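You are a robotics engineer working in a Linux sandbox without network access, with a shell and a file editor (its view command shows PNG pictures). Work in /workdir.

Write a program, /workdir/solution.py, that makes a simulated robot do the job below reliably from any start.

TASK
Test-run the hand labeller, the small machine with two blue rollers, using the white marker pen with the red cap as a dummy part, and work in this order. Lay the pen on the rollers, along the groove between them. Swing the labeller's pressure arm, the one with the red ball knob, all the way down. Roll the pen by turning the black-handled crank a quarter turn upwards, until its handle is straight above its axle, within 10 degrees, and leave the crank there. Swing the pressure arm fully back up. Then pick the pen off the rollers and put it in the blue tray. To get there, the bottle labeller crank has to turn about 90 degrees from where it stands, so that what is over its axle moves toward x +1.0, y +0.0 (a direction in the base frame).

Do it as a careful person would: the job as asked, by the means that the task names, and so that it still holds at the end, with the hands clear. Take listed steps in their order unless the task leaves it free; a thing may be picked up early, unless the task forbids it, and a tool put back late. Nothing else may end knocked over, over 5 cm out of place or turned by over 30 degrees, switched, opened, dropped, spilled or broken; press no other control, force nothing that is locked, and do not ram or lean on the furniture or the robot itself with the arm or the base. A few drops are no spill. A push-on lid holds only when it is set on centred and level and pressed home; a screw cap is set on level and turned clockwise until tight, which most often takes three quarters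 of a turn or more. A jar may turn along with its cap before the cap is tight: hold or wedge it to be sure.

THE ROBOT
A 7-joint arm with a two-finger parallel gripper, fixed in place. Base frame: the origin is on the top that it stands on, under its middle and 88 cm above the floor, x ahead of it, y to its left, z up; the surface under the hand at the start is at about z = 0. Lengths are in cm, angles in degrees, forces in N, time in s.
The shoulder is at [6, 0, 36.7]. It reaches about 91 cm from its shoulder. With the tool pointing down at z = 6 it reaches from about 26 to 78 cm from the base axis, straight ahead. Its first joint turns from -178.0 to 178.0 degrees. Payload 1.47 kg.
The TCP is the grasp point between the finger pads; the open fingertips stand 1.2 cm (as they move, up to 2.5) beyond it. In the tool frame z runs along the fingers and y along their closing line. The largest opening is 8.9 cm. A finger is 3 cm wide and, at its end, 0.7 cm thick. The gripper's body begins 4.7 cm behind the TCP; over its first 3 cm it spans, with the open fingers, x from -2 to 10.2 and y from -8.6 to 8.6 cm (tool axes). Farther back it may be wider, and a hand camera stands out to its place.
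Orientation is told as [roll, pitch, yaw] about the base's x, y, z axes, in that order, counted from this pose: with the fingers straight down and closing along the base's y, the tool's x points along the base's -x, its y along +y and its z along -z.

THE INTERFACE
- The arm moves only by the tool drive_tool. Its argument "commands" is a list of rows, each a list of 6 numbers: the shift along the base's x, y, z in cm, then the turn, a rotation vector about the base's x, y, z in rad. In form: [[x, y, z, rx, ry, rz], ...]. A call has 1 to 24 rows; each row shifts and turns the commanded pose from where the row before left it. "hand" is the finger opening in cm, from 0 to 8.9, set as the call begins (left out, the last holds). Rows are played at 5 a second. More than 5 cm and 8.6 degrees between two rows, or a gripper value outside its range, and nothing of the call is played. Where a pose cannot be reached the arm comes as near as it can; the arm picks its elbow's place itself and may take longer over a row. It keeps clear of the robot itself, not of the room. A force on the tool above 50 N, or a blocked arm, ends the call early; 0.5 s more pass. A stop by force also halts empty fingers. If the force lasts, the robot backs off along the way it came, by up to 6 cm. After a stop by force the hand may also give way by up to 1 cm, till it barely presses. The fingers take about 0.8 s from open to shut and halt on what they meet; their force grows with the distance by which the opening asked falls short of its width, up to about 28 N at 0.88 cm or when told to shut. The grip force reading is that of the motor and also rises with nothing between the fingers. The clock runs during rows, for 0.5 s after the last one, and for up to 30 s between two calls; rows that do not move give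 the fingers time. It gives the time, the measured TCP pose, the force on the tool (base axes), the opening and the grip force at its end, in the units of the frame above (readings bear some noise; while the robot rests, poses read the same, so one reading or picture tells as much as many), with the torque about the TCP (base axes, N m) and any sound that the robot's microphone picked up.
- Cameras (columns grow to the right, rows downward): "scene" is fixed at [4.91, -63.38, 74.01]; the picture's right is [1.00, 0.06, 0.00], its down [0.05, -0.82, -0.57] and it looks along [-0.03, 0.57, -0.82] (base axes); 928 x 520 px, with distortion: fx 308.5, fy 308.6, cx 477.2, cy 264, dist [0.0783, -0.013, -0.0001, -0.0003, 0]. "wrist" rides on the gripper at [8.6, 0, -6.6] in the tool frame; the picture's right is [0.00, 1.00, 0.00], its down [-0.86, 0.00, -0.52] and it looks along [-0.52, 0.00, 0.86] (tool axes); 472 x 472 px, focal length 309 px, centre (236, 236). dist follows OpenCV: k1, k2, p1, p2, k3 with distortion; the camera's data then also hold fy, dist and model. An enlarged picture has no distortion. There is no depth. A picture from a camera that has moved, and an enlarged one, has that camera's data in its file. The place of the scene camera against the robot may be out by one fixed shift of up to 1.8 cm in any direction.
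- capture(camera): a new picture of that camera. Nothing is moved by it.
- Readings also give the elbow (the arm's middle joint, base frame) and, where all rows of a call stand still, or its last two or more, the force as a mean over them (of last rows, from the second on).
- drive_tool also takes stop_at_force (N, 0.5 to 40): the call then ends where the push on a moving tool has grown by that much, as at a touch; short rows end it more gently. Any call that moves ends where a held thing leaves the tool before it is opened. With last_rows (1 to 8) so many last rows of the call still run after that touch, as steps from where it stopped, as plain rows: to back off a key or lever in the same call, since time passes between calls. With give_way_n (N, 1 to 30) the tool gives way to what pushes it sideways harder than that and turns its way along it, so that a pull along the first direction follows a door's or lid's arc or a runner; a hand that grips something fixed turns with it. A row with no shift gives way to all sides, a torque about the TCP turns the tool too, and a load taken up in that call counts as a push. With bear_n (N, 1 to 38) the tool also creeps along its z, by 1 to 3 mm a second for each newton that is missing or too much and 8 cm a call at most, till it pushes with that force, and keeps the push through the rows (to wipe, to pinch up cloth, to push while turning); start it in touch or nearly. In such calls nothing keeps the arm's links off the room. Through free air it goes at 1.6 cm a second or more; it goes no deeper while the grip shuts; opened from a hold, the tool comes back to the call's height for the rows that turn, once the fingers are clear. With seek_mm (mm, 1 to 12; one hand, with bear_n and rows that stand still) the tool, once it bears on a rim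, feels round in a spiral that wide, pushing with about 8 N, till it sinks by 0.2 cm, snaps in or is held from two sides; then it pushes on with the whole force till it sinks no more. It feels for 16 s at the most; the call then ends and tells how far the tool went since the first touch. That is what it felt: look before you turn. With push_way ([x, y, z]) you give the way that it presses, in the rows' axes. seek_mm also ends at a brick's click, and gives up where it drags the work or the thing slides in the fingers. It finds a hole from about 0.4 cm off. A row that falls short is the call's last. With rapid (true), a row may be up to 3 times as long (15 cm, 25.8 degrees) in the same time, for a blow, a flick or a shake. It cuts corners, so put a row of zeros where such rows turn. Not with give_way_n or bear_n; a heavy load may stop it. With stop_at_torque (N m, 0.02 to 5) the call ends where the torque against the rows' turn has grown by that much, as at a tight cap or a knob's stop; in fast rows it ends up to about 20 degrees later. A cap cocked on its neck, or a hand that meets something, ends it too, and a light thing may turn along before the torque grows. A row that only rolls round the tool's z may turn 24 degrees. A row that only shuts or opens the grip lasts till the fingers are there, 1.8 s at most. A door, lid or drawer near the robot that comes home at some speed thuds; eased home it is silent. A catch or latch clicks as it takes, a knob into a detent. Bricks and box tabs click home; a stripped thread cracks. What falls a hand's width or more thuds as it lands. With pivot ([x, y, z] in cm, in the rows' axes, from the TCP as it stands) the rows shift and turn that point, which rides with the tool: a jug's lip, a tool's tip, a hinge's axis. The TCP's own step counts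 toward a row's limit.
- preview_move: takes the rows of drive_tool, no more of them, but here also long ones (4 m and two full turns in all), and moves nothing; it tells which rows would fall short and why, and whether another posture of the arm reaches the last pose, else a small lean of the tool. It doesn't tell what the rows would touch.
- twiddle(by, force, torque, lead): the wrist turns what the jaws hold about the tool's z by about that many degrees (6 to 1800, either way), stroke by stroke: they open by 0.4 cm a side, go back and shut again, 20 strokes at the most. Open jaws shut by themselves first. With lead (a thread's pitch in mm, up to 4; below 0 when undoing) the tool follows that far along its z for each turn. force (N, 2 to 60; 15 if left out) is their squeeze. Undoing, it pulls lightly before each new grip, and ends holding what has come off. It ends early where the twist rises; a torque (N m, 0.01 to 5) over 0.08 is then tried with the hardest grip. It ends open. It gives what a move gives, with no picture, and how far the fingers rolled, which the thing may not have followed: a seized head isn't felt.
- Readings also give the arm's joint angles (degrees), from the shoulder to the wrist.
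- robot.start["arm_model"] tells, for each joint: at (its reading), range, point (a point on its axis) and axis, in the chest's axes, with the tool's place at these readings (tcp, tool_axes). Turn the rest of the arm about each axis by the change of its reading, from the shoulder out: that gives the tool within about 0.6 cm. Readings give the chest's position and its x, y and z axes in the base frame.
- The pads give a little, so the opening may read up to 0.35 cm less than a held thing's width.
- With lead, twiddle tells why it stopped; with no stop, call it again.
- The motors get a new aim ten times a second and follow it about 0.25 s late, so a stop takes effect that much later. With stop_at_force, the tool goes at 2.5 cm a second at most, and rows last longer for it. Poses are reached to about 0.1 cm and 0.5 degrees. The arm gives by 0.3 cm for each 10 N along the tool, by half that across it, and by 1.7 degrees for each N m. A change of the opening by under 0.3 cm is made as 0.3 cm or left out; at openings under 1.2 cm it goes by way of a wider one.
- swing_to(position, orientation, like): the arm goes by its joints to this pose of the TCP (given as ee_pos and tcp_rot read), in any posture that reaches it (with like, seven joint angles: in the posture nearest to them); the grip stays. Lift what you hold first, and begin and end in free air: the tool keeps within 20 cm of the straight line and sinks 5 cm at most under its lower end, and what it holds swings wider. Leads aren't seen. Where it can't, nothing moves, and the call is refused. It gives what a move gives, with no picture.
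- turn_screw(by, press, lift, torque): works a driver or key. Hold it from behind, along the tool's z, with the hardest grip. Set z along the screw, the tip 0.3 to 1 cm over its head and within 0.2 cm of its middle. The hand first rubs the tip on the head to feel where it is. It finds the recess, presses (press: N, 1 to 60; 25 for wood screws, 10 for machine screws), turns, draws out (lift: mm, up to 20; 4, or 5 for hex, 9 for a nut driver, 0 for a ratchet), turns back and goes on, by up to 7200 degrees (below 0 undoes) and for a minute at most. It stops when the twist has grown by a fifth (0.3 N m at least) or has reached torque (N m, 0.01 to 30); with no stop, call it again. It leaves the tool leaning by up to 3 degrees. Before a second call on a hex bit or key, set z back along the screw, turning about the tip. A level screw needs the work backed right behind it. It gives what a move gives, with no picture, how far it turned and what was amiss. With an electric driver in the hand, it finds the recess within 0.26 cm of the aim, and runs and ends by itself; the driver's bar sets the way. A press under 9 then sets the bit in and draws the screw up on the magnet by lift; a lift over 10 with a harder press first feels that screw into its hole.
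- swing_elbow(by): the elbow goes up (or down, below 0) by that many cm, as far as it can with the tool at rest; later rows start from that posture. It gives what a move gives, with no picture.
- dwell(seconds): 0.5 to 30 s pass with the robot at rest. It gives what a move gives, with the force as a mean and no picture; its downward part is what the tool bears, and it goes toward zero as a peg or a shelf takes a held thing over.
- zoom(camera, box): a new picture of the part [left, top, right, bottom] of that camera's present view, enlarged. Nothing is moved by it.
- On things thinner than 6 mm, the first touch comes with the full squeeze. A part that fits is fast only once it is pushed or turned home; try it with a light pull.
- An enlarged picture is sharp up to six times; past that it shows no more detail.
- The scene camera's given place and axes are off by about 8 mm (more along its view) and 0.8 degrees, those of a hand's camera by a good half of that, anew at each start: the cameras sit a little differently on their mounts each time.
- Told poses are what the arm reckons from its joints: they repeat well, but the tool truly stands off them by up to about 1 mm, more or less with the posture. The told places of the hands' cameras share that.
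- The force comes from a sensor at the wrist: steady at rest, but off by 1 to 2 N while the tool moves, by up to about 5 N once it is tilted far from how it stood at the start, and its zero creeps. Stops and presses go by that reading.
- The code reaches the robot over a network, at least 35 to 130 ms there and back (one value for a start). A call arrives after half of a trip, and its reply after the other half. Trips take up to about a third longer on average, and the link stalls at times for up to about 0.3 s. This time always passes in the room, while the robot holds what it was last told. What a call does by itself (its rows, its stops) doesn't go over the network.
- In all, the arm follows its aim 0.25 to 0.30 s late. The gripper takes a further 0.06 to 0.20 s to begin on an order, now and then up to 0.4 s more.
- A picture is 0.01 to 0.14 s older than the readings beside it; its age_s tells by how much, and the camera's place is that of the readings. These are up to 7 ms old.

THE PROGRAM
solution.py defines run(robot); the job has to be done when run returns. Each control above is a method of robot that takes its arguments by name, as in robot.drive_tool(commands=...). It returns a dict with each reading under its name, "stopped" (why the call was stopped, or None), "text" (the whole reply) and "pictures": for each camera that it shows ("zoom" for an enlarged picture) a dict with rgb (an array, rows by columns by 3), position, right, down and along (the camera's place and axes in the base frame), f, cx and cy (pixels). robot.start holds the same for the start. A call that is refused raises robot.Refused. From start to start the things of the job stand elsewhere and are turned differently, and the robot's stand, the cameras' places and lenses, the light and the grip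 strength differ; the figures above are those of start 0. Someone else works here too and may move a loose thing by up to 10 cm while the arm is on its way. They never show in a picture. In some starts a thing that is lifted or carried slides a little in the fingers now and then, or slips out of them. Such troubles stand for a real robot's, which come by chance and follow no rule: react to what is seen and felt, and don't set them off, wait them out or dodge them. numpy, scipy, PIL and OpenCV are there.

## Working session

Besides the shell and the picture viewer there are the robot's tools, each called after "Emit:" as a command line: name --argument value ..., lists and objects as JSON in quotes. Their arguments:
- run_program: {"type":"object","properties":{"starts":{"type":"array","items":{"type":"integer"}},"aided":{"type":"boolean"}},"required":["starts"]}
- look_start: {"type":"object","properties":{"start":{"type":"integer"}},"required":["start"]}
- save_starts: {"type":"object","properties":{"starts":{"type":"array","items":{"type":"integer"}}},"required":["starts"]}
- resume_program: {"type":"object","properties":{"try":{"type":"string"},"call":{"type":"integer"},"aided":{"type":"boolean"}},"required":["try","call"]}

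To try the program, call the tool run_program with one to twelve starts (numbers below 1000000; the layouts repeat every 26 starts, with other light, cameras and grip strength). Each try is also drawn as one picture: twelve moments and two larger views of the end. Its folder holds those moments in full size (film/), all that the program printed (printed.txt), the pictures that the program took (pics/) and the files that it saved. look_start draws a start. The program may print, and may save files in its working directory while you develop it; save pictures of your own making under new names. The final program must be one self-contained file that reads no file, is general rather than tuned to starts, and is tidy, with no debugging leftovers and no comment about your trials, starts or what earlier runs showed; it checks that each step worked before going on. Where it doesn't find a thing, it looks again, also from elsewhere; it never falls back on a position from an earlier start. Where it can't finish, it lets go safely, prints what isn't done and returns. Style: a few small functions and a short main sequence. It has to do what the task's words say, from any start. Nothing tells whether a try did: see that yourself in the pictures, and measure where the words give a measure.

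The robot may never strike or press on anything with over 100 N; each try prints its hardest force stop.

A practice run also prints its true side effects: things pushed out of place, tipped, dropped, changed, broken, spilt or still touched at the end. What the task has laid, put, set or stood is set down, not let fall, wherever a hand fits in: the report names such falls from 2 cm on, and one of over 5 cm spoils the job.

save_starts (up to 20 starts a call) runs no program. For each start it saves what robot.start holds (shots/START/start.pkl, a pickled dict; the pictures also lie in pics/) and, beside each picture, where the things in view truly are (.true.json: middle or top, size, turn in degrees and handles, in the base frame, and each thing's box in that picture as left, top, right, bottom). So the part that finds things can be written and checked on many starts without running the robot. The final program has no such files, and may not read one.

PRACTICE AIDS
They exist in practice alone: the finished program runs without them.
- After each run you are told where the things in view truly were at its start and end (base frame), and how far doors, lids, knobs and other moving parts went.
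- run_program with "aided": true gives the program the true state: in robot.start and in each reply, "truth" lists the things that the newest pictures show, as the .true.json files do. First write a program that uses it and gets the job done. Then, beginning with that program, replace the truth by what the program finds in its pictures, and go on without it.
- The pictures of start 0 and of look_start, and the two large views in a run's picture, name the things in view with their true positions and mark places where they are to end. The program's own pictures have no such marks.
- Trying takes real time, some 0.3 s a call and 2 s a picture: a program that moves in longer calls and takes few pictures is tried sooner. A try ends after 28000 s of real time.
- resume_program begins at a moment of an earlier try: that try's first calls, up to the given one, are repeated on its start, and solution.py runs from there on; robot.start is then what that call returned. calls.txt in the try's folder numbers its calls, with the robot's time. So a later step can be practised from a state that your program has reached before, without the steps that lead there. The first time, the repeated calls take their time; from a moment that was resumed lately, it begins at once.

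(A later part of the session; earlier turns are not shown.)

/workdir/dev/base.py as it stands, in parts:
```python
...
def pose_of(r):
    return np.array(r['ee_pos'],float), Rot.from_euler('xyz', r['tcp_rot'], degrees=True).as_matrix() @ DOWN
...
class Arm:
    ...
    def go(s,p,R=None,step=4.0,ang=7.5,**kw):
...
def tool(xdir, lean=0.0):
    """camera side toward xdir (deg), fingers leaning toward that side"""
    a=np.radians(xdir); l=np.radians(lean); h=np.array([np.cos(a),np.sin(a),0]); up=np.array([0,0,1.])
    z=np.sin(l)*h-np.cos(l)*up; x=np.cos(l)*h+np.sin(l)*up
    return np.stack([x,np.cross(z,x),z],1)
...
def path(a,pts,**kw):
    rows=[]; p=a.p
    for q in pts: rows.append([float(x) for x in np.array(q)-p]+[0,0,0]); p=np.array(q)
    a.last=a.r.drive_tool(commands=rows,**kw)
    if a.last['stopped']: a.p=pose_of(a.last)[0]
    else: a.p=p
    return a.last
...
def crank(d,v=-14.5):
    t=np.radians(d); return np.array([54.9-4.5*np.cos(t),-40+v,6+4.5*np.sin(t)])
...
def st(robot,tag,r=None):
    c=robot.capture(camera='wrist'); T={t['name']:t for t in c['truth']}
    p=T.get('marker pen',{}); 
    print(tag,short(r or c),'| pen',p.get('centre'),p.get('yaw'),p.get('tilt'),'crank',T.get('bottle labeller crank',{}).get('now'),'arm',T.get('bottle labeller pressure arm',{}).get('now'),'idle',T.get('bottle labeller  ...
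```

View /workdir/pics/m0.png

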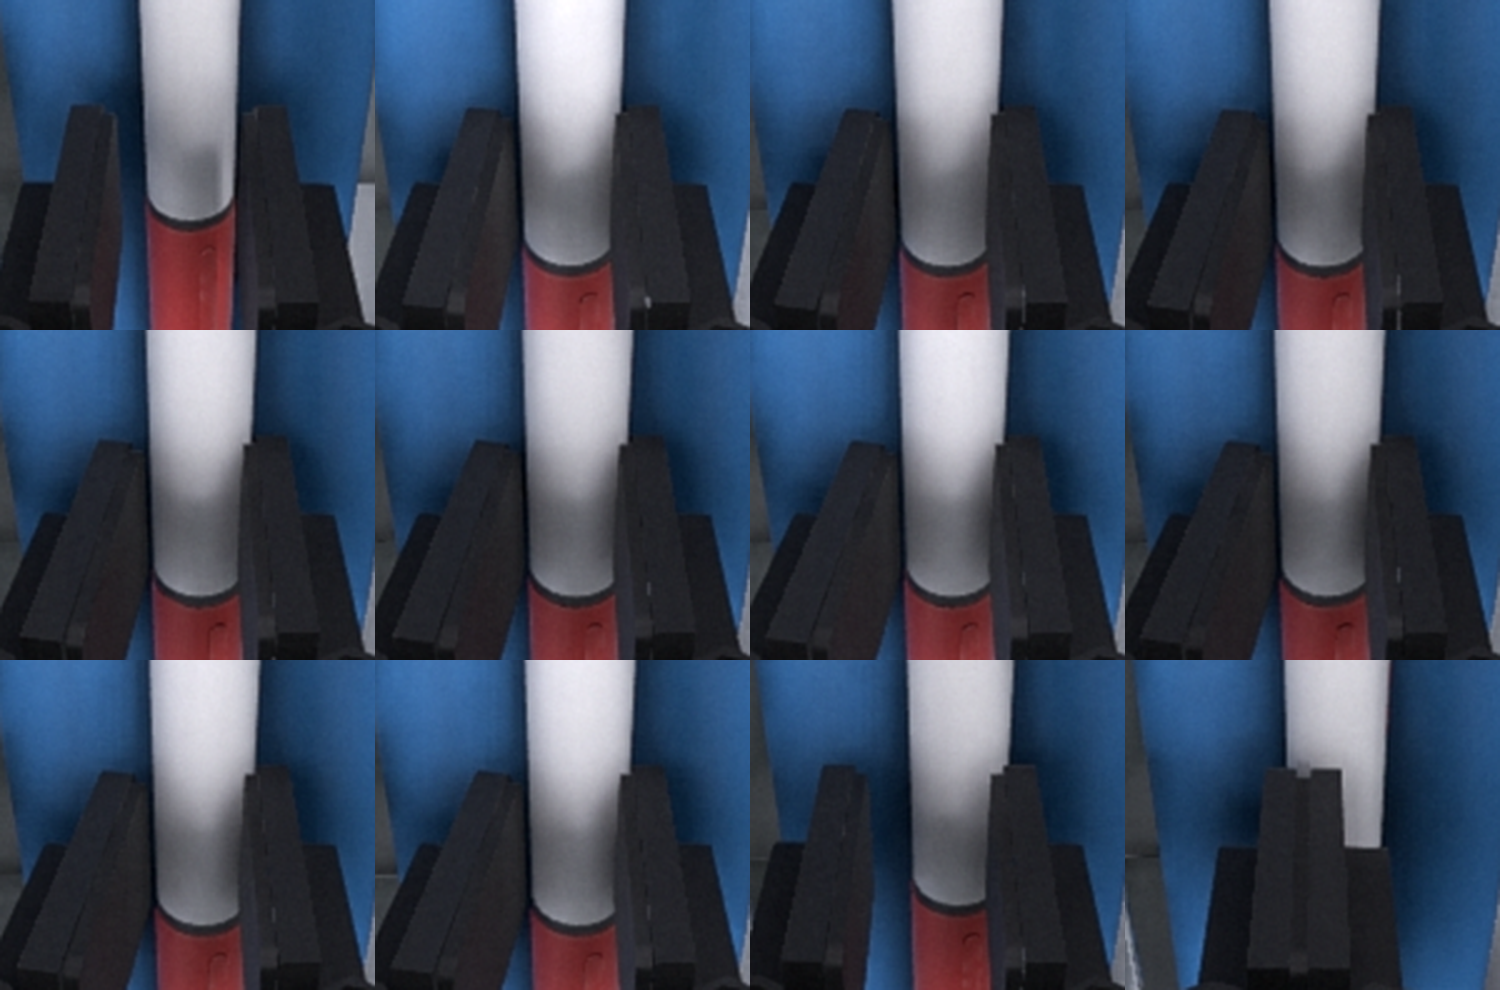

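```bash
cd /workdir; cat dev/base.py > solution.py; cat >> solution.py <<'EOF'
def run(robot):
    r=robot.dwell(seconds=0.5); robot.start.update(r)
    a=Arm(robot); R=Rot.from_euler('y',-2.5,degrees=True).as_matrix()@tool(-90)
    a.go([57.4,-40,10.6],R,hand=3.0)
    st(robot,'above',a.last)
    st(robot,'pre',a.go([57.4,-40,9.4],R,step=.3))
    for i in range(4):
        st(robot,'push%d'%i,a.go(a.p+[.2,0,0],R)); print(a.last['tcp_rot'])
    for g in (3.35,3.7,4.05):
        st(robot,'open',a.go(a.p+[.1,0,0],R,hand=g))
    st(robot,'unload',a.go([a.last['ee_pos'][0],-40,10.0],R))
    st(robot,'close',robot.drive_tool(commands=[[0]*6]*2,hand=0))
    st(robot,'lift',a.go([56.5,-40,12],R,step=.5))
EOF
cat > dev/crop.py <<'EOF'
import glob,sys
from PIL import Image
fs=sorted(glob.glob(f'/workdir/runs/{sys.argv[1]}*/pics/*wrist.png'))
fs=eval('fs['+sys.argv[2]+']')
box=eval(sys.argv[3]) if len(sys.argv)>3 else (141,220,331,372)
w=370;h=int(w*(box[3]-box[1])/(box[2]-box[0]))
W=Image.new('RGB',(w*4,h*((len(fs)+3)//4)))
for i,f in enumerate(fs):
    W.paste(Image.open(f).crop(box).resize((w,h),Image.LANCZOS),((i%4)*w,(i//4)*h))
W.save('/workdir/pics/m0.png')
EOF
```

```text
(no output)
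```

Emit:
resume_program --try "008_start0" --call 63 --aided true

```text
start 0: the program ran to its end; ended at 103 s after 25 calls; force stops 0; side effects: none; picture: runs/017_start0/film.png
truly, at the start (base frame, cm): marker pen middle [40.2, -47.2, 0.9], turned -12.0 degrees; bottle labeller rollers top [57.0, -40.0, 6.7], turned -90.0 degrees; bottle labeller pressure arm middle [64.2, -40.0, 20.6], turned to -0.0 degrees (shut 0.0, open 85.0); bottle labeller crank middle [54.0, -43.8, 6.0], turned to 90.0 degrees (shut 0.0, open 360.0); catch tray middle [6.2, -68.1, 2.5], turned 158.0 degrees; bottle cap middle [28.0, -30.0, 9.3], turned -61.0 degrees; bottle cap middle [20.0, -21.0, 9.3], turned 155.0 degrees; pill bottle middle [20.0, -39.0, 4.9], turned -40.0 degrees; vial crimper lever middle [52.8, -17.4, 30.0], turned to -0.0 degrees (shut 0.0, open 70.0); pill bottle middle [28.0, -30.0, 4.9], turned -61.0 degrees
truly, at the end (base frame, cm): marker pen middle [56.9, -40.2, 6.9], turned 90.0 degrees; bottle labeller rollers top [57.0, -40.0, 6.7], turned -90.0 degrees; bottle labeller pressure arm middle [64.2, -40.0, 20.6], turned to -0.0 degrees (shut 0.0, open 85.0); bottle labeller crank middle [54.9, -43.8, 6.9], turned to 177.9 degrees (shut 0.0, open 360.0); catch tray middle [6.2, -68.1, 2.5], turned 158.0 degrees; bottle labeller idle roller middle [59.1, -40.0, 6.0], turned to -103.0 degrees (shut 0.0, open 360.0); label roll middle [71.5, -40.0, 5.0], turned 144.0 degrees; desiccant canister middle [36.0, -25.4, 1.0], turned 16.0 degrees; vial crimper ram middle [54.5, -11.0, 16.6], slid to -0.0 (shut 0.0, open 4.5); desiccant canister middle [36.1, -20.9, 1.0], turned -162.0 degrees; bottle cap middle [28.0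, -30.0, 9.3], turned -61.0 degrees; syrup filler stroke dial middle [70.5, -66.9, 9.0], turned to 90.0 degrees (shut 0.0, open 180.0); pill bottle middle [28.0, -30.0, 4.9], turned -61.0 degrees; desiccant canister middle [35.8, -16.5, 1.0], turned -107.0 degrees; pill bottle middle [20.0, -39.0, 4.9], turned -40.0 degrees; bottle cap middle [20.0, -21.0, 9.3], turned 155.0 degrees
truly, parts that move: bottle labeller pressure arm turns from 0 (shut) to 85 (open) degrees: -0 at the start, -0 to -0 on the way, -0 at the end; bottle labeller crank turns from 0 (shut) to 360 (open) degrees: 90 at the start, 90 to 178.1 on the way, 177.9 at the end; vial crimper lever turns from 0 (shut) to 70 (open) degrees: -0 at the start, -0 to -0 on the way, -0 at the end; bottle labeller idle roller turns from 0 (shut) to 360 (open) degrees: -72.8 at the start, -112.5 to -72.8 on the way, -103 at the end; syrup filler stroke dial turns from 0 (shut) to 180 (open) degrees: 90 at the start, 90 to 90 on the way, 90 at the end; vial crimper ram slides from 0 (shut) to 45 (open) mm: -0 at the start, -0 to -0 on the way, -0 at the end
above p [57.4, -40.02, 10.66] F [0.0, -0.3, 0.2] gap 2.96 gf 0  | pen [56.9, -40.1, 6.9] 90.0 99 crank 178.1 arm -0.0 idle -72.8
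pre p [57.49, -40.08, 9.71] F [-0.2, 0.2, 4.6] gap 2.96 gf 1  | pen [56.9, -40.1, 6.9] 90.0 100 crank 178.1 arm -0.0 idle -73.9
push0 p [57.62, -40.12, 9.68] F [-1.2, -0.1, 3.5] gap 2.99 gf 1  | pen [56.9, -40.1, 7.0] 90.0 104 crank 178.1 arm -0.0 idle -79.4
[-2.7, 0.1, 89.6]
push1 p [57.67, -40.12, 9.65] F [-3.4, 0.2, 3.9] gap 3.03 gf 2  | pen [56.9, -40.1, 7.0] 90.0 108 crank 178.1 arm -0.0 idle -84.4
[-2.4, 0.1, 89.6]
push2 p [57.76, -40.13, 9.6] F [-6.2, 1.0, 5.6] gap 3.13 gf 4  | pen [57.0, -40.1, 7.0] 90.0 113 crank 178.1 arm -0.0 idle -89.3
[-2.3, 0.0, 89.6]
push3 p [57.84, -40.12, 9.56] F [-9.4, 2.9, 6.2] gap 3.16 gf 7  | pen [57.0, -40.1, 7.1] 90.0 121 crank 178.1 arm -0.0 idle -99.6
[-2.0, 0.0, 89.6]
open p [57.93, -40.16, 9.53] F [-10.6, 3.5, 6.6] gap 3.43 gf 5  | pen [57.0, -40.1, 7.0] 90.0 121 crank 178.1 arm -0.0 idle -98.0
open p [58.07, -40.16, 9.49] F [-9.2, 2.4, 4.5] gap 3.81 gf 2  | pen [57.0, -40.2, 7.0] 90.0 122 crank 178.1 arm -0.0 idle -96.9
open p [58.14, -40.16, 9.45] F [-10.1, 2.4, 4.9] gap 4.15 gf 1  | pen [57.0, -40.2, 7.0] 90.0 122 crank 178.1 arm -0.0 idle -97.1
unload p [58.03, -40.1, 9.91] F [-2.4, -1.3, -1.5] gap 4.11 gf 0  | pen [56.9, -40.1, 6.9] 90.0 128 crank 177.9 arm -0.0 idle -112.5
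close p [58.08, -40.21, 10.15] F [-5.0, -0.4, 1.1] gap 0.00 gf 16  | pen [56.9, -40.2, 6.9] 90.0 112 crank 177.9 arm -0.0 idle -103.0
lift p [56.55, -40.01, 12.01] F [-0.1, 0.2, -0.1] gap 0.00 gf 16  | pen [56.9, -40.2, 6.9] 90.0 112 crank 177.9 arm -0.0 idle -103.0
```

```bash
cd /workdir; python3 dev/crop.py 017 -12: "(121,200,351,372)"
```

```text
(no output)
```

View /workdir/pics/m0.png

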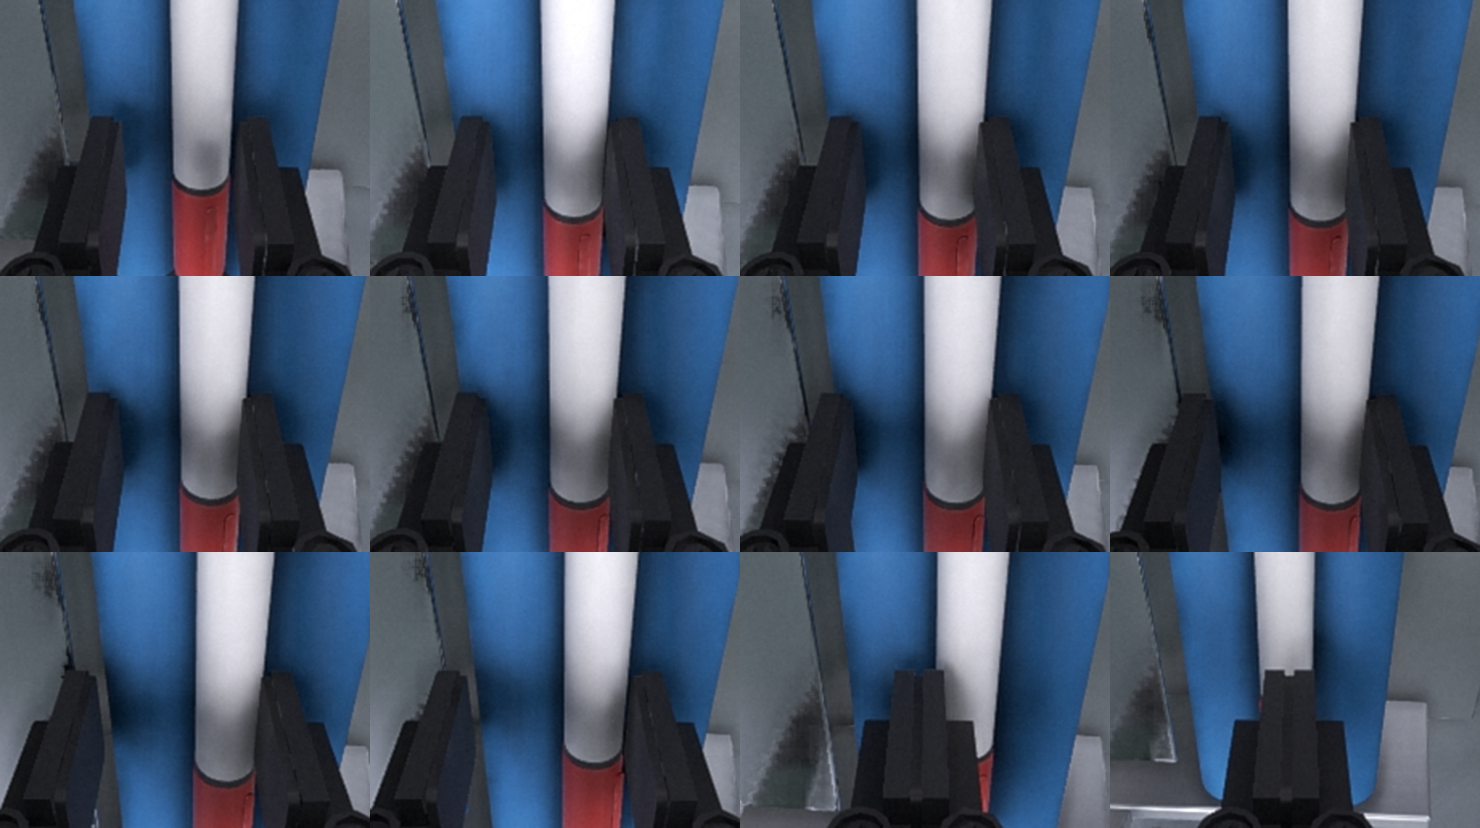

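```bash
cd /workdir; sed -i "s/print(tag,short(r or c),'| pen'/print(tag,short(r or c),(r or c)['wrist_torque'],(r or c)['tcp_rot'][:2],'| pen'/" dev/base.py; cat dev/base.py > solution.py; cat >> solution.py <<'EOF'
def run(robot):
    r=robot.dwell(seconds=0.5); robot.start.update(r)
    a=Arm(robot); R=Rot.from_euler('y',-3.5,degrees=True).as_matrix()@tool(-90)
    a.go([57.25,-40,10.6],R,hand=2.6)
    st(robot,'pre',a.go([57.25,-40,9.4],R,step=.3))
    for i in range(7):
        st(robot,'push%d'%i,a.go(a.p+[.2,0,0],R))
    st(robot,'unload',a.go([a.p[0]-.3,-40,9.7],R))
    st(robot,'unload',a.go([a.p[0]-.2,-40,10.0],R))
    st(robot,'close',robot.drive_tool(commands=[[0]*6]*2,hand=0))
    st(robot,'lift',a.go([56.5,-40,12],R,step=.5))
EOF
```

```text
(no output)
```

Emit:
resume_program --try "008_start0" --call 63 --aided true

```text
start 0: the program ran to its end; ended at 102 s after 26 calls; force stops 0; side effects: none; picture: runs/018_start0/film.png
truly, at the start (base frame, cm): marker pen middle [40.2, -47.2, 0.9], turned -12.0 degrees; bottle labeller rollers top [57.0, -40.0, 6.7], turned -90.0 degrees; bottle labeller pressure arm middle [64.2, -40.0, 20.6], turned to -0.0 degrees (shut 0.0, open 85.0); bottle labeller crank middle [54.0, -43.8, 6.0], turned to 90.0 degrees (shut 0.0, open 360.0); catch tray middle [6.2, -68.1, 2.5], turned 158.0 degrees; bottle cap middle [28.0, -30.0, 9.3], turned -61.0 degrees; bottle cap middle [20.0, -21.0, 9.3], turned 155.0 degrees; pill bottle middle [20.0, -39.0, 4.9], turned -40.0 degrees; vial crimper lever middle [52.8, -17.4, 30.0], turned to -0.0 degrees (shut 0.0, open 70.0); pill bottle middle [28.0, -30.0, 4.9], turned -61.0 degrees
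truly, at the end (base frame, cm): marker pen middle [57.0, -40.3, 6.9], turned 90.0 degrees; bottle labeller rollers top [57.0, -40.0, 6.7], turned -90.0 degrees; bottle labeller pressure arm middle [64.2, -40.0, 20.6], turned to -0.0 degrees (shut 0.0, open 85.0); bottle labeller crank middle [54.9, -43.8, 6.9], turned to 178.0 degrees (shut 0.0, open 360.0); catch tray middle [6.2, -68.1, 2.5], turned 158.0 degrees; bottle labeller idle roller middle [59.1, -40.0, 6.0], turned to -62.9 degrees (shut 0.0, open 360.0); label roll middle [71.5, -40.0, 5.0], turned 144.0 degrees; desiccant canister middle [36.0, -25.4, 1.0], turned 16.0 degrees; vial crimper ram middle [54.5, -11.0, 16.6], slid to -0.0 (shut 0.0, open 4.5); desiccant canister middle [36.1, -20.9, 1.0], turned -162.0 degrees; bottle cap middle [28.0, -30.0, 9.3], turned -61.0 degrees; syrup filler stroke dial middle [70.5, -66.9, 9.0], turned to 90.0 degrees (shut 0.0, open 180.0); pill bottle middle [28.0, -30.0, 4.9], turned -61.0 degrees; desiccant canister middle [35.8, -16.5, 1.0], turned -107.0 degrees; pill bottle middle [20.0, -39.0, 4.9], turned -40.0 degrees; bottle cap middle [20.0, -21.0, 9.3], turned 155.0 degrees
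truly, parts that move: bottle labeller pressure arm turns from 0 (shut) to 85 (open) degrees: -0 at the start, -0 to -0 on the way, -0 at the end; bottle labeller crank turns from 0 (shut) to 360 (open) degrees: 90 at the start, 90 to 178.1 on the way, 178 at the end; vial crimper lever turns from 0 (shut) to 70 (open) degrees: -0 at the start, -0 to -0 on the way, -0 at the end; bottle labeller idle roller turns from 0 (shut) to 360 (open) degrees: -72.8 at the start, -74.3 to -53.4 on the way, -62.9 at the end; syrup filler stroke dial turns from 0 (shut) to 180 (open) degrees: 90 at the start, 90 to 90 on the way, 90 at the end; vial crimper ram slides from 0 (shut) to 45 (open) mm: -0 at the start, -0 to -0 on the way, -0 at the end
pre p [57.36, -40.01, 9.71] F [-1.2, 0.8, 3.1] gap 2.45 gf 1  [0.01, -0.15, 0.01] [-3.5, 0.1] | pen [56.9, -40.1, 6.9] 90.0 99 crank 178.1 arm -0.0 idle -74.2
push0 p [57.42, -40.03, 9.67] F [-4.0, 2.1, 5.8] gap 2.52 gf 2  [0.07, -0.01, 0.05] [-3.3, 0.0] | pen [57.0, -40.1, 6.9] 90.0 97 crank 178.1 arm -0.0 idle -72.7
push1 p [57.49, -40.05, 9.67] F [-7.5, 3.1, 6.4] gap 2.55 gf 3  [0.07, 0.12, 0.06] [-3.0, 0.0] | pen [57.0, -40.1, 6.9] 90.0 95 crank 178.1 arm -0.0 idle -71.1
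push2 p [57.53, -40.09, 9.68] F [-9.0, 3.2, 7.3] gap 2.58 gf 3  [0.12, 0.21, 0.06] [-2.7, -0.1] | pen [57.0, -40.2, 6.9] 90.0 90 crank 178.1 arm -0.0 idle -65.6
push3 p [57.58, -40.12, 9.69] F [-12.0, 4.1, 8.9] gap 2.65 gf 4  [0.19, 0.28, 0.09] [-2.5, -0.1] | pen [57.0, -40.2, 6.9] 90.0 88 crank 178.1 arm -0.0 idle -65.0
push4 p [57.64, -40.13, 9.7] F [-15.0, 5.1, 9.9] gap 2.72 gf 7  [0.18, 0.4, 0.1] [-2.2, -0.2] | pen [57.0, -40.2, 6.8] 90.0 87 crank 178.1 arm -0.0 idle -64.4
push5 p [57.81, -40.17, 9.69] F [-14.6, 3.4, 9.5] gap 2.86 gf 8  [0.25, 0.46, 0.13] [-2.3, 0.0] | pen [57.0, -40.2, 6.8] 90.0 84 crank 178.1 arm -0.0 idle -63.1
push6 p [57.87, -40.21, 9.68] F [-17.3, 4.9, 10.8] gap 2.89 gf 9  [0.23, 0.55, 0.17] [-2.0, -0.1] | pen [57.0, -40.3, 6.8] 90.0 82 crank 178.1 arm -0.0 idle -61.3
unload p [57.88, -40.23, 9.89] F [-10.7, 1.1, 6.7] gap 2.75 gf 6  [0.18, 0.36, 0.15] [-2.6, 0.1] | pen [57.0, -40.3, 6.9] 90.0 72 crank 178.0 arm -0.0 idle -58.5
unload p [58.09, -40.16, 10.16] F [-2.8, -0.7, 3.8] gap 2.58 gf 2  [0.0, 0.16, 0.05] [-3.4, 0.4] | pen [57.0, -40.3, 6.9] 90.0 66 crank 178.0 arm -0.0 idle -59.3
close p [58.18, -40.01, 10.0] F [-1.8, 0.6, -0.8] gap 0.00 gf 20  [-0.05, -0.15, 0.02] [-3.8, 0.3] | pen [57.0, -40.3, 6.9] 90.0 72 crank 178.0 arm -0.0 idle -62.9
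lift p [56.53, -40.04, 12.02] F [-0.2, 0.0, -0.1] gap 0.00 gf 21  [0.01, -0.04, 0.0] [-3.7, 0.2] | pen [57.0, -40.3, 6.9] 90.0 72 crank 178.0 arm -0.0 idle -62.9
```

```bash
cd /workdir; python3 -c "import mujoco" 2>&1; cat dev/base.py > solution.py; cat >> solution.py <<'EOF'
def tl(t): return Rot.from_euler('y',-t,degrees=True).as_matrix()@tool(-90)
def tcp(front,t,gap):
    """TCP for the front pad's tip at (u,z)"""
    R=tl(t); return np.array([57+front[0],-40,front[1]])-2.48*R[:,2]+gap/2*R[:,1]*np.sign(R[0,1])
def run(robot):
    r=robot.dwell(seconds=0.5); robot.start.update(r)
    a=Arm(robot)
    a.go(tcp((-1.0,8.1),2.0,3),tl(2.0),hand=3.0)
    st(robot,'pre',a.go(tcp((-1.0,6.75),2.0,3),step=.3))
    for i in range(1,5):
        st(robot,'push%d'%i,a.go(tcp((-1.0+.2*i,6.75),2.0,3)))
    for t,u,z in ((5,-.2,6.85),(8,-.15,7.0),(11,-.1,7.15)):
        st(robot,'tilt%d'%t,a.go(tcp((u,z),t,3),tl(t)))
    st(robot,'back',a.go(tcp((-.5,7.15),11,3),tl(11)))
    st(robot,'close',robot.drive_tool(commands=[[0]*6]*2,hand=0))
    st(robot,'lift',a.go([56.5,-40,12],step=.5))
EOF
```

```text
(no output)
```

Emit:
resume_program --try "008_start0" --call 63 --aided true

```text
start 0: the program ran to its end; ended at 101 s after 24 calls; force stops 0; side effects: none; picture: runs/019_start0/film.png
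truly, at the start (base frame, cm): marker pen middle [40.2, -47.2, 0.9], turned -12.0 degrees; bottle labeller rollers top [57.0, -40.0, 6.7], turned -90.0 degrees; bottle labeller pressure arm middle [64.2, -40.0, 20.6], turned to -0.0 degrees (shut 0.0, open 85.0); bottle labeller crank middle [54.0, -43.8, 6.0], turned to 90.0 degrees (shut 0.0, open 360.0); catch tray middle [6.2, -68.1, 2.5], turned 158.0 degrees; bottle cap middle [28.0, -30.0, 9.3], turned -61.0 degrees; bottle cap middle [20.0, -21.0, 9.3], turned 155.0 degrees; pill bottle middle [20.0, -39.0, 4.9], turned -40.0 degrees; vial crimper lever middle [52.8, -17.4, 30.0], turned to -0.0 degrees (shut 0.0, open 70.0); pill bottle middle [28.0, -30.0, 4.9], turned -61.0 degrees
truly, at the end (base frame, cm): marker pen middle [57.1, -40.4, 6.9], turned 90.0 degrees; bottle labeller rollers top [57.0, -40.0, 6.7], turned -90.0 degrees; bottle labeller pressure arm middle [64.2, -40.0, 20.6], turned to -0.0 degrees (shut 0.0, open 85.0); bottle labeller crank middle [54.9, -43.8, 6.9], turned to 177.7 degrees (shut 0.0, open 360.0); catch tray middle [6.2, -68.1, 2.5], turned 158.0 degrees; bottle labeller idle roller middle [59.1, -40.0, 6.0], turned to -18.8 degrees (shut 0.0, open 360.0); label roll middle [71.5, -40.0, 5.0], turned 144.0 degrees; desiccant canister middle [36.0, -25.4, 1.0], turned 16.0 degrees; vial crimper ram middle [54.5, -11.0, 16.6], slid to -0.0 (shut 0.0, open 4.5); desiccant canister middle [36.1, -20.9, 1.0], turned -162.0 degrees; bottle cap middle [28.0, -30.0, 9.3], turned -61.0 degrees; syrup filler stroke dial middle [70.5, -66.9, 9.0], turned to 90.0 degrees (shut 0.0, open 180.0); pill bottle middle [28.0, -30.0, 4.9], turned -61.0 degrees; desiccant canister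 middle [35.8, -16.5, 1.0], turned -107.0 degrees; pill bottle middle [20.0, -39.0, 4.9], turned -40.0 degrees; bottle cap middle [20.0, -21.0, 9.3], turned 155.0 degrees
truly, parts that move: bottle labeller pressure arm turns from 0 (shut) to 85 (open) degrees: -0 at the start, -0 to -0 on the way, -0 at the end; bottle labeller crank turns from 0 (shut) to 360 (open) degrees: 90 at the start, 90 to 178.1 on the way, 177.7 at the end; vial crimper lever turns from 0 (shut) to 70 (open) degrees: -0 at the start, -0 to -0 on the way, -0 at the end; bottle labeller idle roller turns from 0 (shut) to 360 (open) degrees: -72.8 at the start, -105 to -13.2 on the way, -18.8 at the end; syrup filler stroke dial turns from 0 (shut) to 180 (open) degrees: 90 at the start, 90 to 90 on the way, 90 at the end; vial crimper ram slides from 0 (shut) to 45 (open) mm: -0 at the start, -0 to -0 on the way, -0 at the end
pre p [57.64, -40.05, 9.68] F [1.2, 0.1, 3.8] gap 2.96 gf 1  [0.15, -0.05, 0.0] [-2.5, 0.0] | pen [56.9, -40.1, 6.9] 90.0 107 crank 178.1 arm -0.0 idle -81.3
push1 p [57.69, -40.06, 9.63] F [-1.0, 0.7, 4.2] gap 3.03 gf 2  [0.13, 0.0, 0.02] [-2.3, 0.0] | pen [56.9, -40.1, 7.0] 90.0 110 crank 178.1 arm -0.0 idle -86.7
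push2 p [57.78, -40.07, 9.61] F [-4.2, 2.1, 5.8] gap 3.13 gf 4  [0.14, 0.1, 0.07] [-2.1, -0.1] | pen [57.0, -40.1, 7.0] 90.0 114 crank 178.1 arm -0.0 idle -91.5
push3 p [57.83, -40.1, 9.57] F [-6.9, 2.9, 6.7] gap 3.20 gf 6  [0.13, 0.15, 0.08] [-1.8, -0.1] | pen [57.0, -40.1, 7.0] 89.0 119 crank 178.1 arm -0.0 idle -97.8
push4 p [57.85, -40.12, 9.57] F [-9.8, 3.6, 8.1] gap 3.20 gf 7  [0.2, 0.25, 0.05] [-1.7, -0.1] | pen [57.0, -40.2, 7.1] 89.0 120 crank 178.1 arm -0.0 idle -98.9
tilt5 p [57.68, -40.13, 9.6] F [-8.3, 2.1, 5.8] gap 3.13 gf 4  [0.09, 0.27, 0.07] [-4.1, 0.2] | pen [57.0, -40.2, 7.0] 89.0 122 crank 178.1 arm -0.0 idle -99.5
tilt8 p [57.58, -40.16, 9.71] F [-8.5, 2.0, 4.0] gap 3.09 gf 4  [0.02, 0.2, 0.08] [-7.2, -0.1] | pen [57.0, -40.2, 7.1] 89.0 121 crank 178.1 arm -0.0 idle -100.3
tilt11 p [57.54, -40.18, 9.96] F [-7.5, 0.7, 3.6] gap 3.09 gf 4  [0.05, 0.26, 0.08] [-9.9, 0.0] | pen [57.1, -40.2, 7.2] 89.0 117 crank 178.1 arm -0.0 idle -105.0
back p [57.42, -40.17, 9.94] F [-3.2, 0.0, 1.3] gap 2.99 gf 2  [0.01, 0.04, 0.05] [-10.6, 0.0] | pen [57.1, -40.2, 7.2] 89.0 117 crank 178.1 arm -0.0 idle -102.8
close p [57.6, -39.96, 9.97] F [0.4, -0.6, 1.6] gap 0.00 gf 23  the held thing left th [0.03, -0.06, 0.0] [-11.0, 0.1] | pen [57.1, -40.4, 6.9] 90.0 13 crank 177.7 arm -0.0 idle -13.2
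lift p [56.61, -39.95, 12.13] F [0.2, 0.2, -0.1] gap 0.00 gf 23  [-0.03, 0.02, 0.0] [-11.1, 0.2] | pen [57.1, -40.4, 6.9] 90.0 2 crank 177.7 arm -0.0 idle -18.8
```

```bash
cd /workdir; cat dev/base.py > solution.py; cat >> solution.py <<'EOF'
def run(robot):
    r=robot.dwell(seconds=0.5); robot.start.update(r)
    a=Arm(robot); R=tool(-90)
    a.go([48,-40,13],R); a.go([48,-50,20],R)
    h=np.array([0,-1.,0]); z=np.array([.34,0,-.94]); R=np.stack([h,np.cross(z,h),z],1)
    a.go(crank(88)-8*z,R,hand=4.5)
    a.go(crank(88)-1.0*z,R,step=2)
    robot.drive_tool(commands=[[0]*6]*2,hand=2.55)
    for d in range(88,190,8):
        path(a,[crank(d+k)-1.0*z for k in np.arange(1,8.1,1)])
        c=robot.capture(camera='wrist'); c2=robot.capture(camera='scene'); T={t['name']:t for t in c['truth']+c2['truth']}
        p=T.get('marker pen',{})
        print(a.last['ft_force'],p.get('centre'),p.get('tilt'),p.get('foot_top_z'),p.get('yaw'),'crank',T['bottle labeller crank']['now'],'idle',T.get('bottle labeller idle roller',{}).get('now'))
EOF
```

```text
(no output)
```

Emit:
resume_program --try "008_start0" --call 63 --aided true

```text
start 0: the program ran to its end; ended at 126 s after 45 calls; force stops 0; side effects: none; picture: runs/020_start0/film.png
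truly, at the start (base frame, cm): marker pen middle [40.2, -47.2, 0.9], turned -12.0 degrees; bottle labeller rollers top [57.0, -40.0, 6.7], turned -90.0 degrees; bottle labeller pressure arm middle [64.2, -40.0, 20.6], turned to -0.0 degrees (shut 0.0, open 85.0); bottle labeller crank middle [54.0, -43.8, 6.0], turned to 90.0 degrees (shut 0.0, open 360.0); catch tray middle [6.2, -68.1, 2.5], turned 158.0 degrees; bottle cap middle [28.0, -30.0, 9.3], turned -61.0 degrees; bottle cap middle [20.0, -21.0, 9.3], turned 155.0 degrees; pill bottle middle [20.0, -39.0, 4.9], turned -40.0 degrees; vial crimper lever middle [52.8, -17.4, 30.0], turned to -0.0 degrees (shut 0.0, open 70.0); pill bottle middle [28.0, -30.0, 4.9], turned -61.0 degrees
truly, at the end (base frame, cm): marker pen middle [56.8, -40.1, 6.9], turned 90.0 degrees; bottle labeller rollers top [57.0, -40.0, 6.7], turned -90.0 degrees; bottle labeller pressure arm middle [64.2, -40.0, 20.6], turned to -0.0 degrees (shut 0.0, open 85.0); bottle labeller crank middle [55.6, -43.8, 6.5], turned to 234.5 degrees (shut 0.0, open 360.0); catch tray middle [6.2, -68.1, 2.5], turned 158.0 degrees; bottle labeller idle roller middle [59.1, -40.0, 6.0], turned to -114.5 degrees (shut 0.0, open 360.0); syrup filler stroke dial middle [70.5, -66.9, 9.0], turned to 90.0 degrees (shut 0.0, open 180.0); label roll middle [71.5, -40.0, 5.0], turned 144.0 degrees; desiccant canister middle [36.0, -25.4, 1.0], turned 16.0 degrees; pill bottle middle [28.0, -30.0, 4.9], turned -61.0 degrees; bottle cap middle [28.0, -30.0, 9.3], turned -61.0 degrees; pill bottle middle [20.0, -39.0, 4.9], turned -40.0 degrees; vial crimper lever middle [52.8, -17.4, 30.0], turned to -0.0 degrees (shut 0.0, open 70.0)
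truly, parts that move: bottle labeller pressure arm turns from 0 (shut) to 85 (open) degrees: -0 at the start, -0 to -0 on the way, -0 at the end; bottle labeller crank turns from 0 (shut) to 360 (open) degrees: 90 at the start, 90 to 234.5 on the way, 234.5 at the end; vial crimper lever turns from 0 (shut) to 70 (open) degrees: -0 at the start, -0 to -0 on the way, -0 at the end; bottle labeller idle roller turns from 0 (shut) to 360 (open) degrees: -72.8 at the start, -114.5 to -72.8 on the way, -114.5 at the end; syrup filler stroke dial turns from 0 (shut) to 180 (open) degrees: 90 at the start, 90 to 90 on the way, 90 at the end; vial crimper ram slides from 0 (shut) to 45 (open) mm: -0 at the start, -0 to -0 on the way, -0 at the end
[-2.7, 0.1, 0.1] [56.9, -40.1, 7.0] 111 [5.5, 8.4] 90.0 crank 182.8 idle -83.8
[-3.1, -0.7, 0.6] [56.9, -40.1, 6.9] 124 [5.4, 8.4] 90.0 crank 190.6 idle -92.9
[-3.0, 0.4, 0.3] [56.9, -40.1, 6.9] 135 [5.4, 8.3] 90.0 crank 198.1 idle -98.4
[-3.8, -0.1, 0.2] [56.9, -40.1, 6.8] 138 [5.4, 8.3] 90.0 crank 205.6 idle -99.6
[-3.0, -0.4, -0.1] [56.9, -40.1, 6.9] 138 [5.4, 8.4] 90.0 crank 213.2 idle -100.2
[-3.8, 0.2, 0.5] [56.9, -40.1, 6.9] 149 [5.5, 8.4] 90.0 crank 220.4 idle -110.3
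[-4.1, -0.2, 0.5] [56.8, -40.1, 6.9] 155 [5.5, 8.3] 90.0 crank 224.8 idle -112.9
[-4.0, 0.5, 0.4] [56.8, -40.1, 6.9] 155 [5.5, 8.3] 90.0 crank 230.2 idle -113.2
[-4.2, -0.2, 0.8] [56.8, -40.1, 6.9] 156 [5.5, 8.3] 90.0 crank 232.3 idle -113.8
[-2.8, 0.6, 0.6] [56.8, -40.1, 6.9] 156 [5.4, 8.3] 90.0 crank 233.6 idle -114.2
[0.1, 0.2, -0.1] [56.8, -40.1, 6.9] 156 [5.4, 8.3] 90.0 crank 234.5 idle -114.5
[0.2, 0.4, 0.6] [56.8, -40.1, 6.9] 156 [5.4, 8.3] 90.0 crank 234.5 idle -114.5
[-0.2, 0.3, 0.2] [56.8, -40.1, 6.9] 156 [5.4, 8.3] 90.0 crank 234.5 idle -114.5
```

```bash
cd /workdir; cat > dev/g.py <<'EOF'
def tl(t): return Rot.from_euler('y',-t,degrees=True).as_matrix()@tool(-90)
def tcp(front,t,gap,v=0):
    R=tl(t); return np.array([57+front[0],-40+v,front[1]])-2.48*R[:,2]+gap/2*R[:,1]*np.sign(R[0,1])
def s2(robot,tag,r):
    c=robot.capture(camera='wrist'); T={t['name']:t for t in c['truth']}
    p=T.get('marker pen',{}); P,R=pose_of(r); y=R[:,1]*np.sign(R[0,1]); g=r['finger_gap']
    f=P+2.48*R[:,2]-g/2*y; b=f+g*y
    print('%-6s F(%.2f,%.2f) B(%.2f,%.2f) tilt %.1f F %s gap %.2f gf %.0f | pen'%(tag,f[0]-57,f[2],b[0]-57,b[2],np.degrees(np.arcsin(R[0,2])),r['ft_force'],g,r['finger_force']),p.get('centre'),p.get('yaw'),p.get('tilt'),'cr',T.get('bottle labeller crank',{}).get('now'),'idle',T.get('bottle labeller idle roller',{}).get('now'))
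EOF
cat dev/base.py dev/g.py > solution.py; cat >> solution.py <<'EOF'
def attempt(robot,a,g0,t0,zp,up,n):
    print('--- gap',g0,'tilt',t0,'z',zp,'push',up)
    a.go(tcp((-1.0,8.6),t0,g0),tl(t0),hand=g0+.8)
    a.go(tcp((-1.0,8.0),t0,g0),tl(t0),hand=g0)
    s2(robot,'pre',a.go(tcp((-1.15,zp),t0,g0),step=.3))
    s2(robot,'push',a.go(tcp((up,zp),t0,g0),step=.15))
    g=g0
    for i in range(n):
        g+=.31
        s2(robot,'open',a.go(tcp((up,zp),t0+1,g),tl(t0+1),hand=g))
    s2(robot,'tilt',a.go(tcp((up,6.9),10,g),tl(10),ang=1.5))
    s2(robot,'up',a.go(tcp((-.3,7.2),10,g),tl(10),step=.1))
    r=robot.drive_tool(commands=[[0]*6]*2,hand=0); s2(robot,'close',r)
    s2(robot,'lift',a.go([57,-40,11],tl(2),step=.5))
    if a.last['finger_gap']>1:
        a.go([57,-40,10.2],step=.3); robot.drive_tool(commands=[[0]*6]*2,hand=2.5)
def run(robot):
    r=robot.dwell(seconds=0.5); robot.start.update(r)
    a=Arm(robot)
    attempt(robot,a,2.6,1.5,6.4,-.1,2)
    attempt(robot,a,2.4,1.0,6.2,0,3)
    attempt(robot,a,2.8,1.5,6.2,-.1,1)
EOF
```

```text
(no output)
```

Emit:
resume_program --try "008_start0" --call 63 --aided true

```text
start 0: the program ran to its end; ended at 137 s after 55 calls; force stops 0; side effects: none; picture: runs/021_start0/film.png
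truly, at the start (base frame, cm): marker pen middle [40.2, -47.2, 0.9], turned -12.0 degrees; bottle labeller rollers top [57.0, -40.0, 6.7], turned -90.0 degrees; bottle labeller pressure arm middle [64.2, -40.0, 20.6], turned to -0.0 degrees (shut 0.0, open 85.0); bottle labeller crank middle [54.0, -43.8, 6.0], turned to 90.0 degrees (shut 0.0, open 360.0); catch tray middle [6.2, -68.1, 2.5], turned 158.0 degrees; bottle cap middle [28.0, -30.0, 9.3], turned -61.0 degrees; bottle cap middle [20.0, -21.0, 9.3], turned 155.0 degrees; pill bottle middle [20.0, -39.0, 4.9], turned -40.0 degrees; vial crimper lever middle [52.8, -17.4, 30.0], turned to -0.0 degrees (shut 0.0, open 70.0); pill bottle middle [28.0, -30.0, 4.9], turned -61.0 degrees
truly, at the end (base frame, cm): marker pen middle [57.0, -40.3, 6.9], turned 90.0 degrees; bottle labeller rollers top [57.0, -40.0, 6.7], turned -90.0 degrees; bottle labeller pressure arm middle [64.2, -40.0, 20.6], turned to -0.0 degrees (shut 0.0, open 85.0); bottle labeller crank middle [54.9, -43.8, 6.9], turned to 178.0 degrees (shut 0.0, open 360.0); catch tray middle [6.2, -68.1, 2.5], turned 158.0 degrees; bottle labeller idle roller middle [59.1, -40.0, 6.0], turned to -98.4 degrees (shut 0.0, open 360.0); label roll middle [71.5, -40.0, 5.0], turned 144.0 degrees; desiccant canister middle [36.0, -25.4, 1.0], turned 16.0 degrees; vial crimper ram middle [54.5, -11.0, 16.6], slid to -0.0 (shut 0.0, open 4.5); desiccant canister middle [36.1, -20.9, 1.0], turned -162.0 degrees; syrup filler stroke dial middle [70.5, -66.9, 9.0], turned to 90.0 degrees (shut 0.0, open 180.0); bottle cap middle [28.0, -30.0, 9.3], turned -61.0 degrees; pill bottle middle [28.0, -30.0, 4.9], turned -61.0 degrees; desiccant canister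 middle [35.8, -16.5, 1.0], turned -107.0 degrees; pill bottle middle [20.0, -39.0, 4.9], turned -40.0 degrees; bottle cap middle [20.0, -21.0, 9.3], turned 155.0 degrees
truly, parts that move: bottle labeller pressure arm turns from 0 (shut) to 85 (open) degrees: -0 at the start, -0 to -0 on the way, -0 at the end; bottle labeller crank turns from 0 (shut) to 360 (open) degrees: 90 at the start, 90 to 178.1 on the way, 178 at the end; vial crimper lever turns from 0 (shut) to 70 (open) degrees: -0 at the start, -0 to -0 on the way, -0 at the end; bottle labeller idle roller turns from 0 (shut) to 360 (open) degrees: -72.8 at the start, -102.7 to -27.5 on the way, -98.4 at the end; syrup filler stroke dial turns from 0 (shut) to 180 (open) degrees: 90 at the start, 90 to 90 on the way, 90 at the end; vial crimper ram slides from 0 (shut) to 45 (open) mm: -0 at the start, -0 to -0 on the way, -0 at the end
1) tilt 9.4 F [-4.6, -0.3, 2.1] gap 3.33 gf 2 | pen [57.0, -40.2, 6.9] 90.0 92 cr 178.1 idle -60.8
close  F(1.33,7.51) B(1.33,7.51) tilt 9.9 F [-0.1, 0.0, 0.1] gap 0.00 gf 22 | pen [57.1, -40.3, 6.9] 90.0 19 cr 178.1 idle -27.5
lift   F(0.15,8.62) B(0.15,8.62) tilt 2.0 F [0.2, -0.2, 0.3] gap 0.00 gf 22 | pen [57.1, -40.3, 6.9] 90.0 19 cr 178.1 idle -27.5
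--- gap 2.4 tilt 1.0 z 6.2 push 0
pre    F(-0.68,7.14) B(1.80,7.22) tilt 1.7 F [-0.9, 3.3, 13.0] gap 2.48 gf 2 | pen [57.1, -40.4, 6.8] 90.0 18 cr 178.1 idle -31.1
push   F(-0.78,7.00) B(2.08,7.04) tilt 0.8 F [-14.8, 8.7, 14.8] gap 2.86 gf 10 | pen [57.1, -40.4, 6.9] 90.0 35 cr 178.1 idle -65.8
open   F(-0.58,7.24) B(2.14,7.30) tilt 1.1 F [-1.8, 0.9, 4.1] gap 2.72 gf 2 | pen [57.1, -40.4, 6.9] 90.0 37 cr 178.1 idle -61.6
open   F(-0.66,7.10) B(2.43,7.18) tilt 1.4 F [-4.0, 1.0, 2.8] gap 3.09 gf 1 | pen [57.1, -40.4, 6.9] 90.0 39 cr 178.0 idle -67.8
open   F(-0.73,7.01) B(2.67,7.12) tilt 1.9 F [-4.6, 1.2, 2.1] gap 3.40 gf 0 | pen [57.1, -40.4, 6.9] 90.0 42 cr 178.0 idle -70.2
tilt   F(-0.57,7.69) B(2.78,8.24) tilt 9.4 F [0.2, 0.0, 0.3] gap 3.40 gf 0 | pen [57.1, -40.4, 6.9] 90.0 34 cr 178.0 idle -68.7
up     F(-0.86,7.98) B(2.49,8.53) tilt 9.4 F [-0.1, 0.4, 0.1] gap 3.40 gf 0 | pen [57.1, -40.4, 6.9] 90.0 34 cr 178.0 idle -68.7
close  F(0.75,8.23) B(0.75,8.23) tilt 9.4 F [0.0, 0.0, 0.2] gap 0.00 gf 23 | pen [57.1, -40.4, 6.9] 90.0 34 cr 178.0 idle -68.7
lift   F(-0.51,9.31) B(-0.51,9.31) tilt 1.3 F [-0.5, 0.1, -0.3] gap 0.00 gf 23 | pen [57.1, -40.4, 6.9] 90.0 34 cr 178.0 idle -68.7
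--- gap 2.8 tilt 1.5 z 6.2 push -0.1
pre    F(-1.61,7.31) B(1.18,7.35) tilt 0.9 F [-0.7, 0.9, 3.9] gap 2.79 gf 0 | pen [57.1, -40.4, 6.9] 90.0 34 cr 178.0 idle -68.7
push   F(-0.62,7.24) B(2.17,7.30) tilt 1.1 F [-3.6, 2.1, 4.3] gap 2.79 gf 0 | pen [57.0, -40.4, 6.9] 90.0 57 cr 178.0 idle -96.9
open   F(-0.71,7.08) B(2.45,7.17) tilt 1.6 F [-1.0, -1.0, 2.0] gap 3.16 gf 1 | pen [57.0, -40.4, 6.9] 90.0 62 cr 178.0 idle -102.6
tilt   F(-0.67,7.68) B(2.42,8.19) tilt 9.3 F [0.0, 0.1, -0.3] gap 3.13 gf 0 | pen [57.0, -40.3, 6.9] 90.0 56 cr 178.0 idle -98.4
up     F(-0.84,8.03) B(2.25,8.54) tilt 9.4 F [0.1, 0.1, 0.0] gap 3.13 gf 0 | pen [57.0, -40.3, 6.9] 90.0 56 cr 178.0 idle -98.4
close  F(0.72,8.27) B(0.72,8.27) tilt 9.4 F [0.2, 0.3, -0.1] gap 0.00 gf 20 | pen [57.0, -40.3, 6.9] 90.0 56 cr 178.0 idle -98.4
lift   F(-0.45,9.34) B(-0.45,9.34) tilt 1.3 F [-0.6, 0.0, 0.8] gap 0.00 gf 21 | pen [57.0, -40.3, 6.9] 90.0 56 cr 178.0 idle -98.4
```

```bash
cd /workdir; head -12 runs/021*/printed.txt; cat runs/021*/calls.txt | tail -40 | head -5
```

```text
--- gap 2.6 tilt 1.5 z 6.4 push -0.1
pre    F(-0.79,7.05) B(1.86,7.14) tilt 2.0 F [-1.2, 2.5, 9.5] gap 2.65 gf 1 | pen [56.9, -40.1, 6.9] 90.0 101 cr 178.1 idle -65.2
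push   F(-0.82,6.96) B(2.14,6.98) tilt 0.5 F [-15.6, 5.5, 14.9] gap 2.96 gf 9 | pen [57.0, -40.1, 6.8] 90.0 102 cr 178.1 idle -63.8
open   F(-0.83,6.93) B(2.37,6.99) tilt 1.2 F [-15.5, 6.3, 14.2] gap 3.20 gf 7 | pen [56.9, -40.2, 6.8] 90.0 104 cr 178.1 idle -65.7
open   F(-0.68,6.87) B(2.78,7.00) tilt 2.1 F [-13.7, 5.2, 12.5] gap 3.47 gf 6 | pen [56.9, -40.2, 6.8] 90.0 104 cr 178.1 idle -65.3
tilt   F(-0.65,7.04) B(2.71,7.58) tilt 9.1 F [-9.0, 1.8, 6.1] gap 3.40 gf 4 | pen [57.0, -40.2, 6.9] 90.0 98 cr 178.1 idle -62.5
up     F(-0.60,7.16) B(2.69,7.71) tilt 9.4 F [-4.6, -0.3, 2.1] gap 3.33 gf 2 | pen [57.0, -40.2, 6.9] 90.0 92 cr 178.1 idle -60.8
close  F(1.33,7.51) B(1.33,7.51) tilt 9.9 F [-0.1, 0.0, 0.1] gap 0.00 gf 22 | pen [57.1, -40.3, 6.9] 90.0 19 cr 178.1 idle -27.5
lift   F(0.15,8.62) B(0.15,8.62) tilt 2.0 F [0.2, -0.2, 0.3] gap 0.00 gf 22 | pen [57.1, -40.3, 6.9] 90.0 19 cr 178.1 idle -27.5
--- gap 2.4 tilt 1.0 z 6.2 push 0
pre    F(-0.68,7.14) B(1.80,7.22) tilt 1.7 F [-0.9, 3.3, 13.0] gap 2.48 gf 2 | pen [57.1, -40.4, 6.8] 90.0 18 cr 178.1 idle -31.1
push   F(-0.78,7.00) B(2.08,7.04) tilt 0.8 F [-14.8, 8.7, 14.8] gap 2.86 gf 10 | pen [57.1, -40.4, 6.9] 90.0 35 cr 178.1 idle -65.8
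79 102.4 s drive_tool
80 102.5 s capture
81 103.8 s drive_tool
82 103.8 s capture
83 105.2 s drive_tool
```

```bash
cd /workdir; python3 dev/crop.py 021 -25:-13 "(111,200,361,420)"
```

```text
(no output)
```

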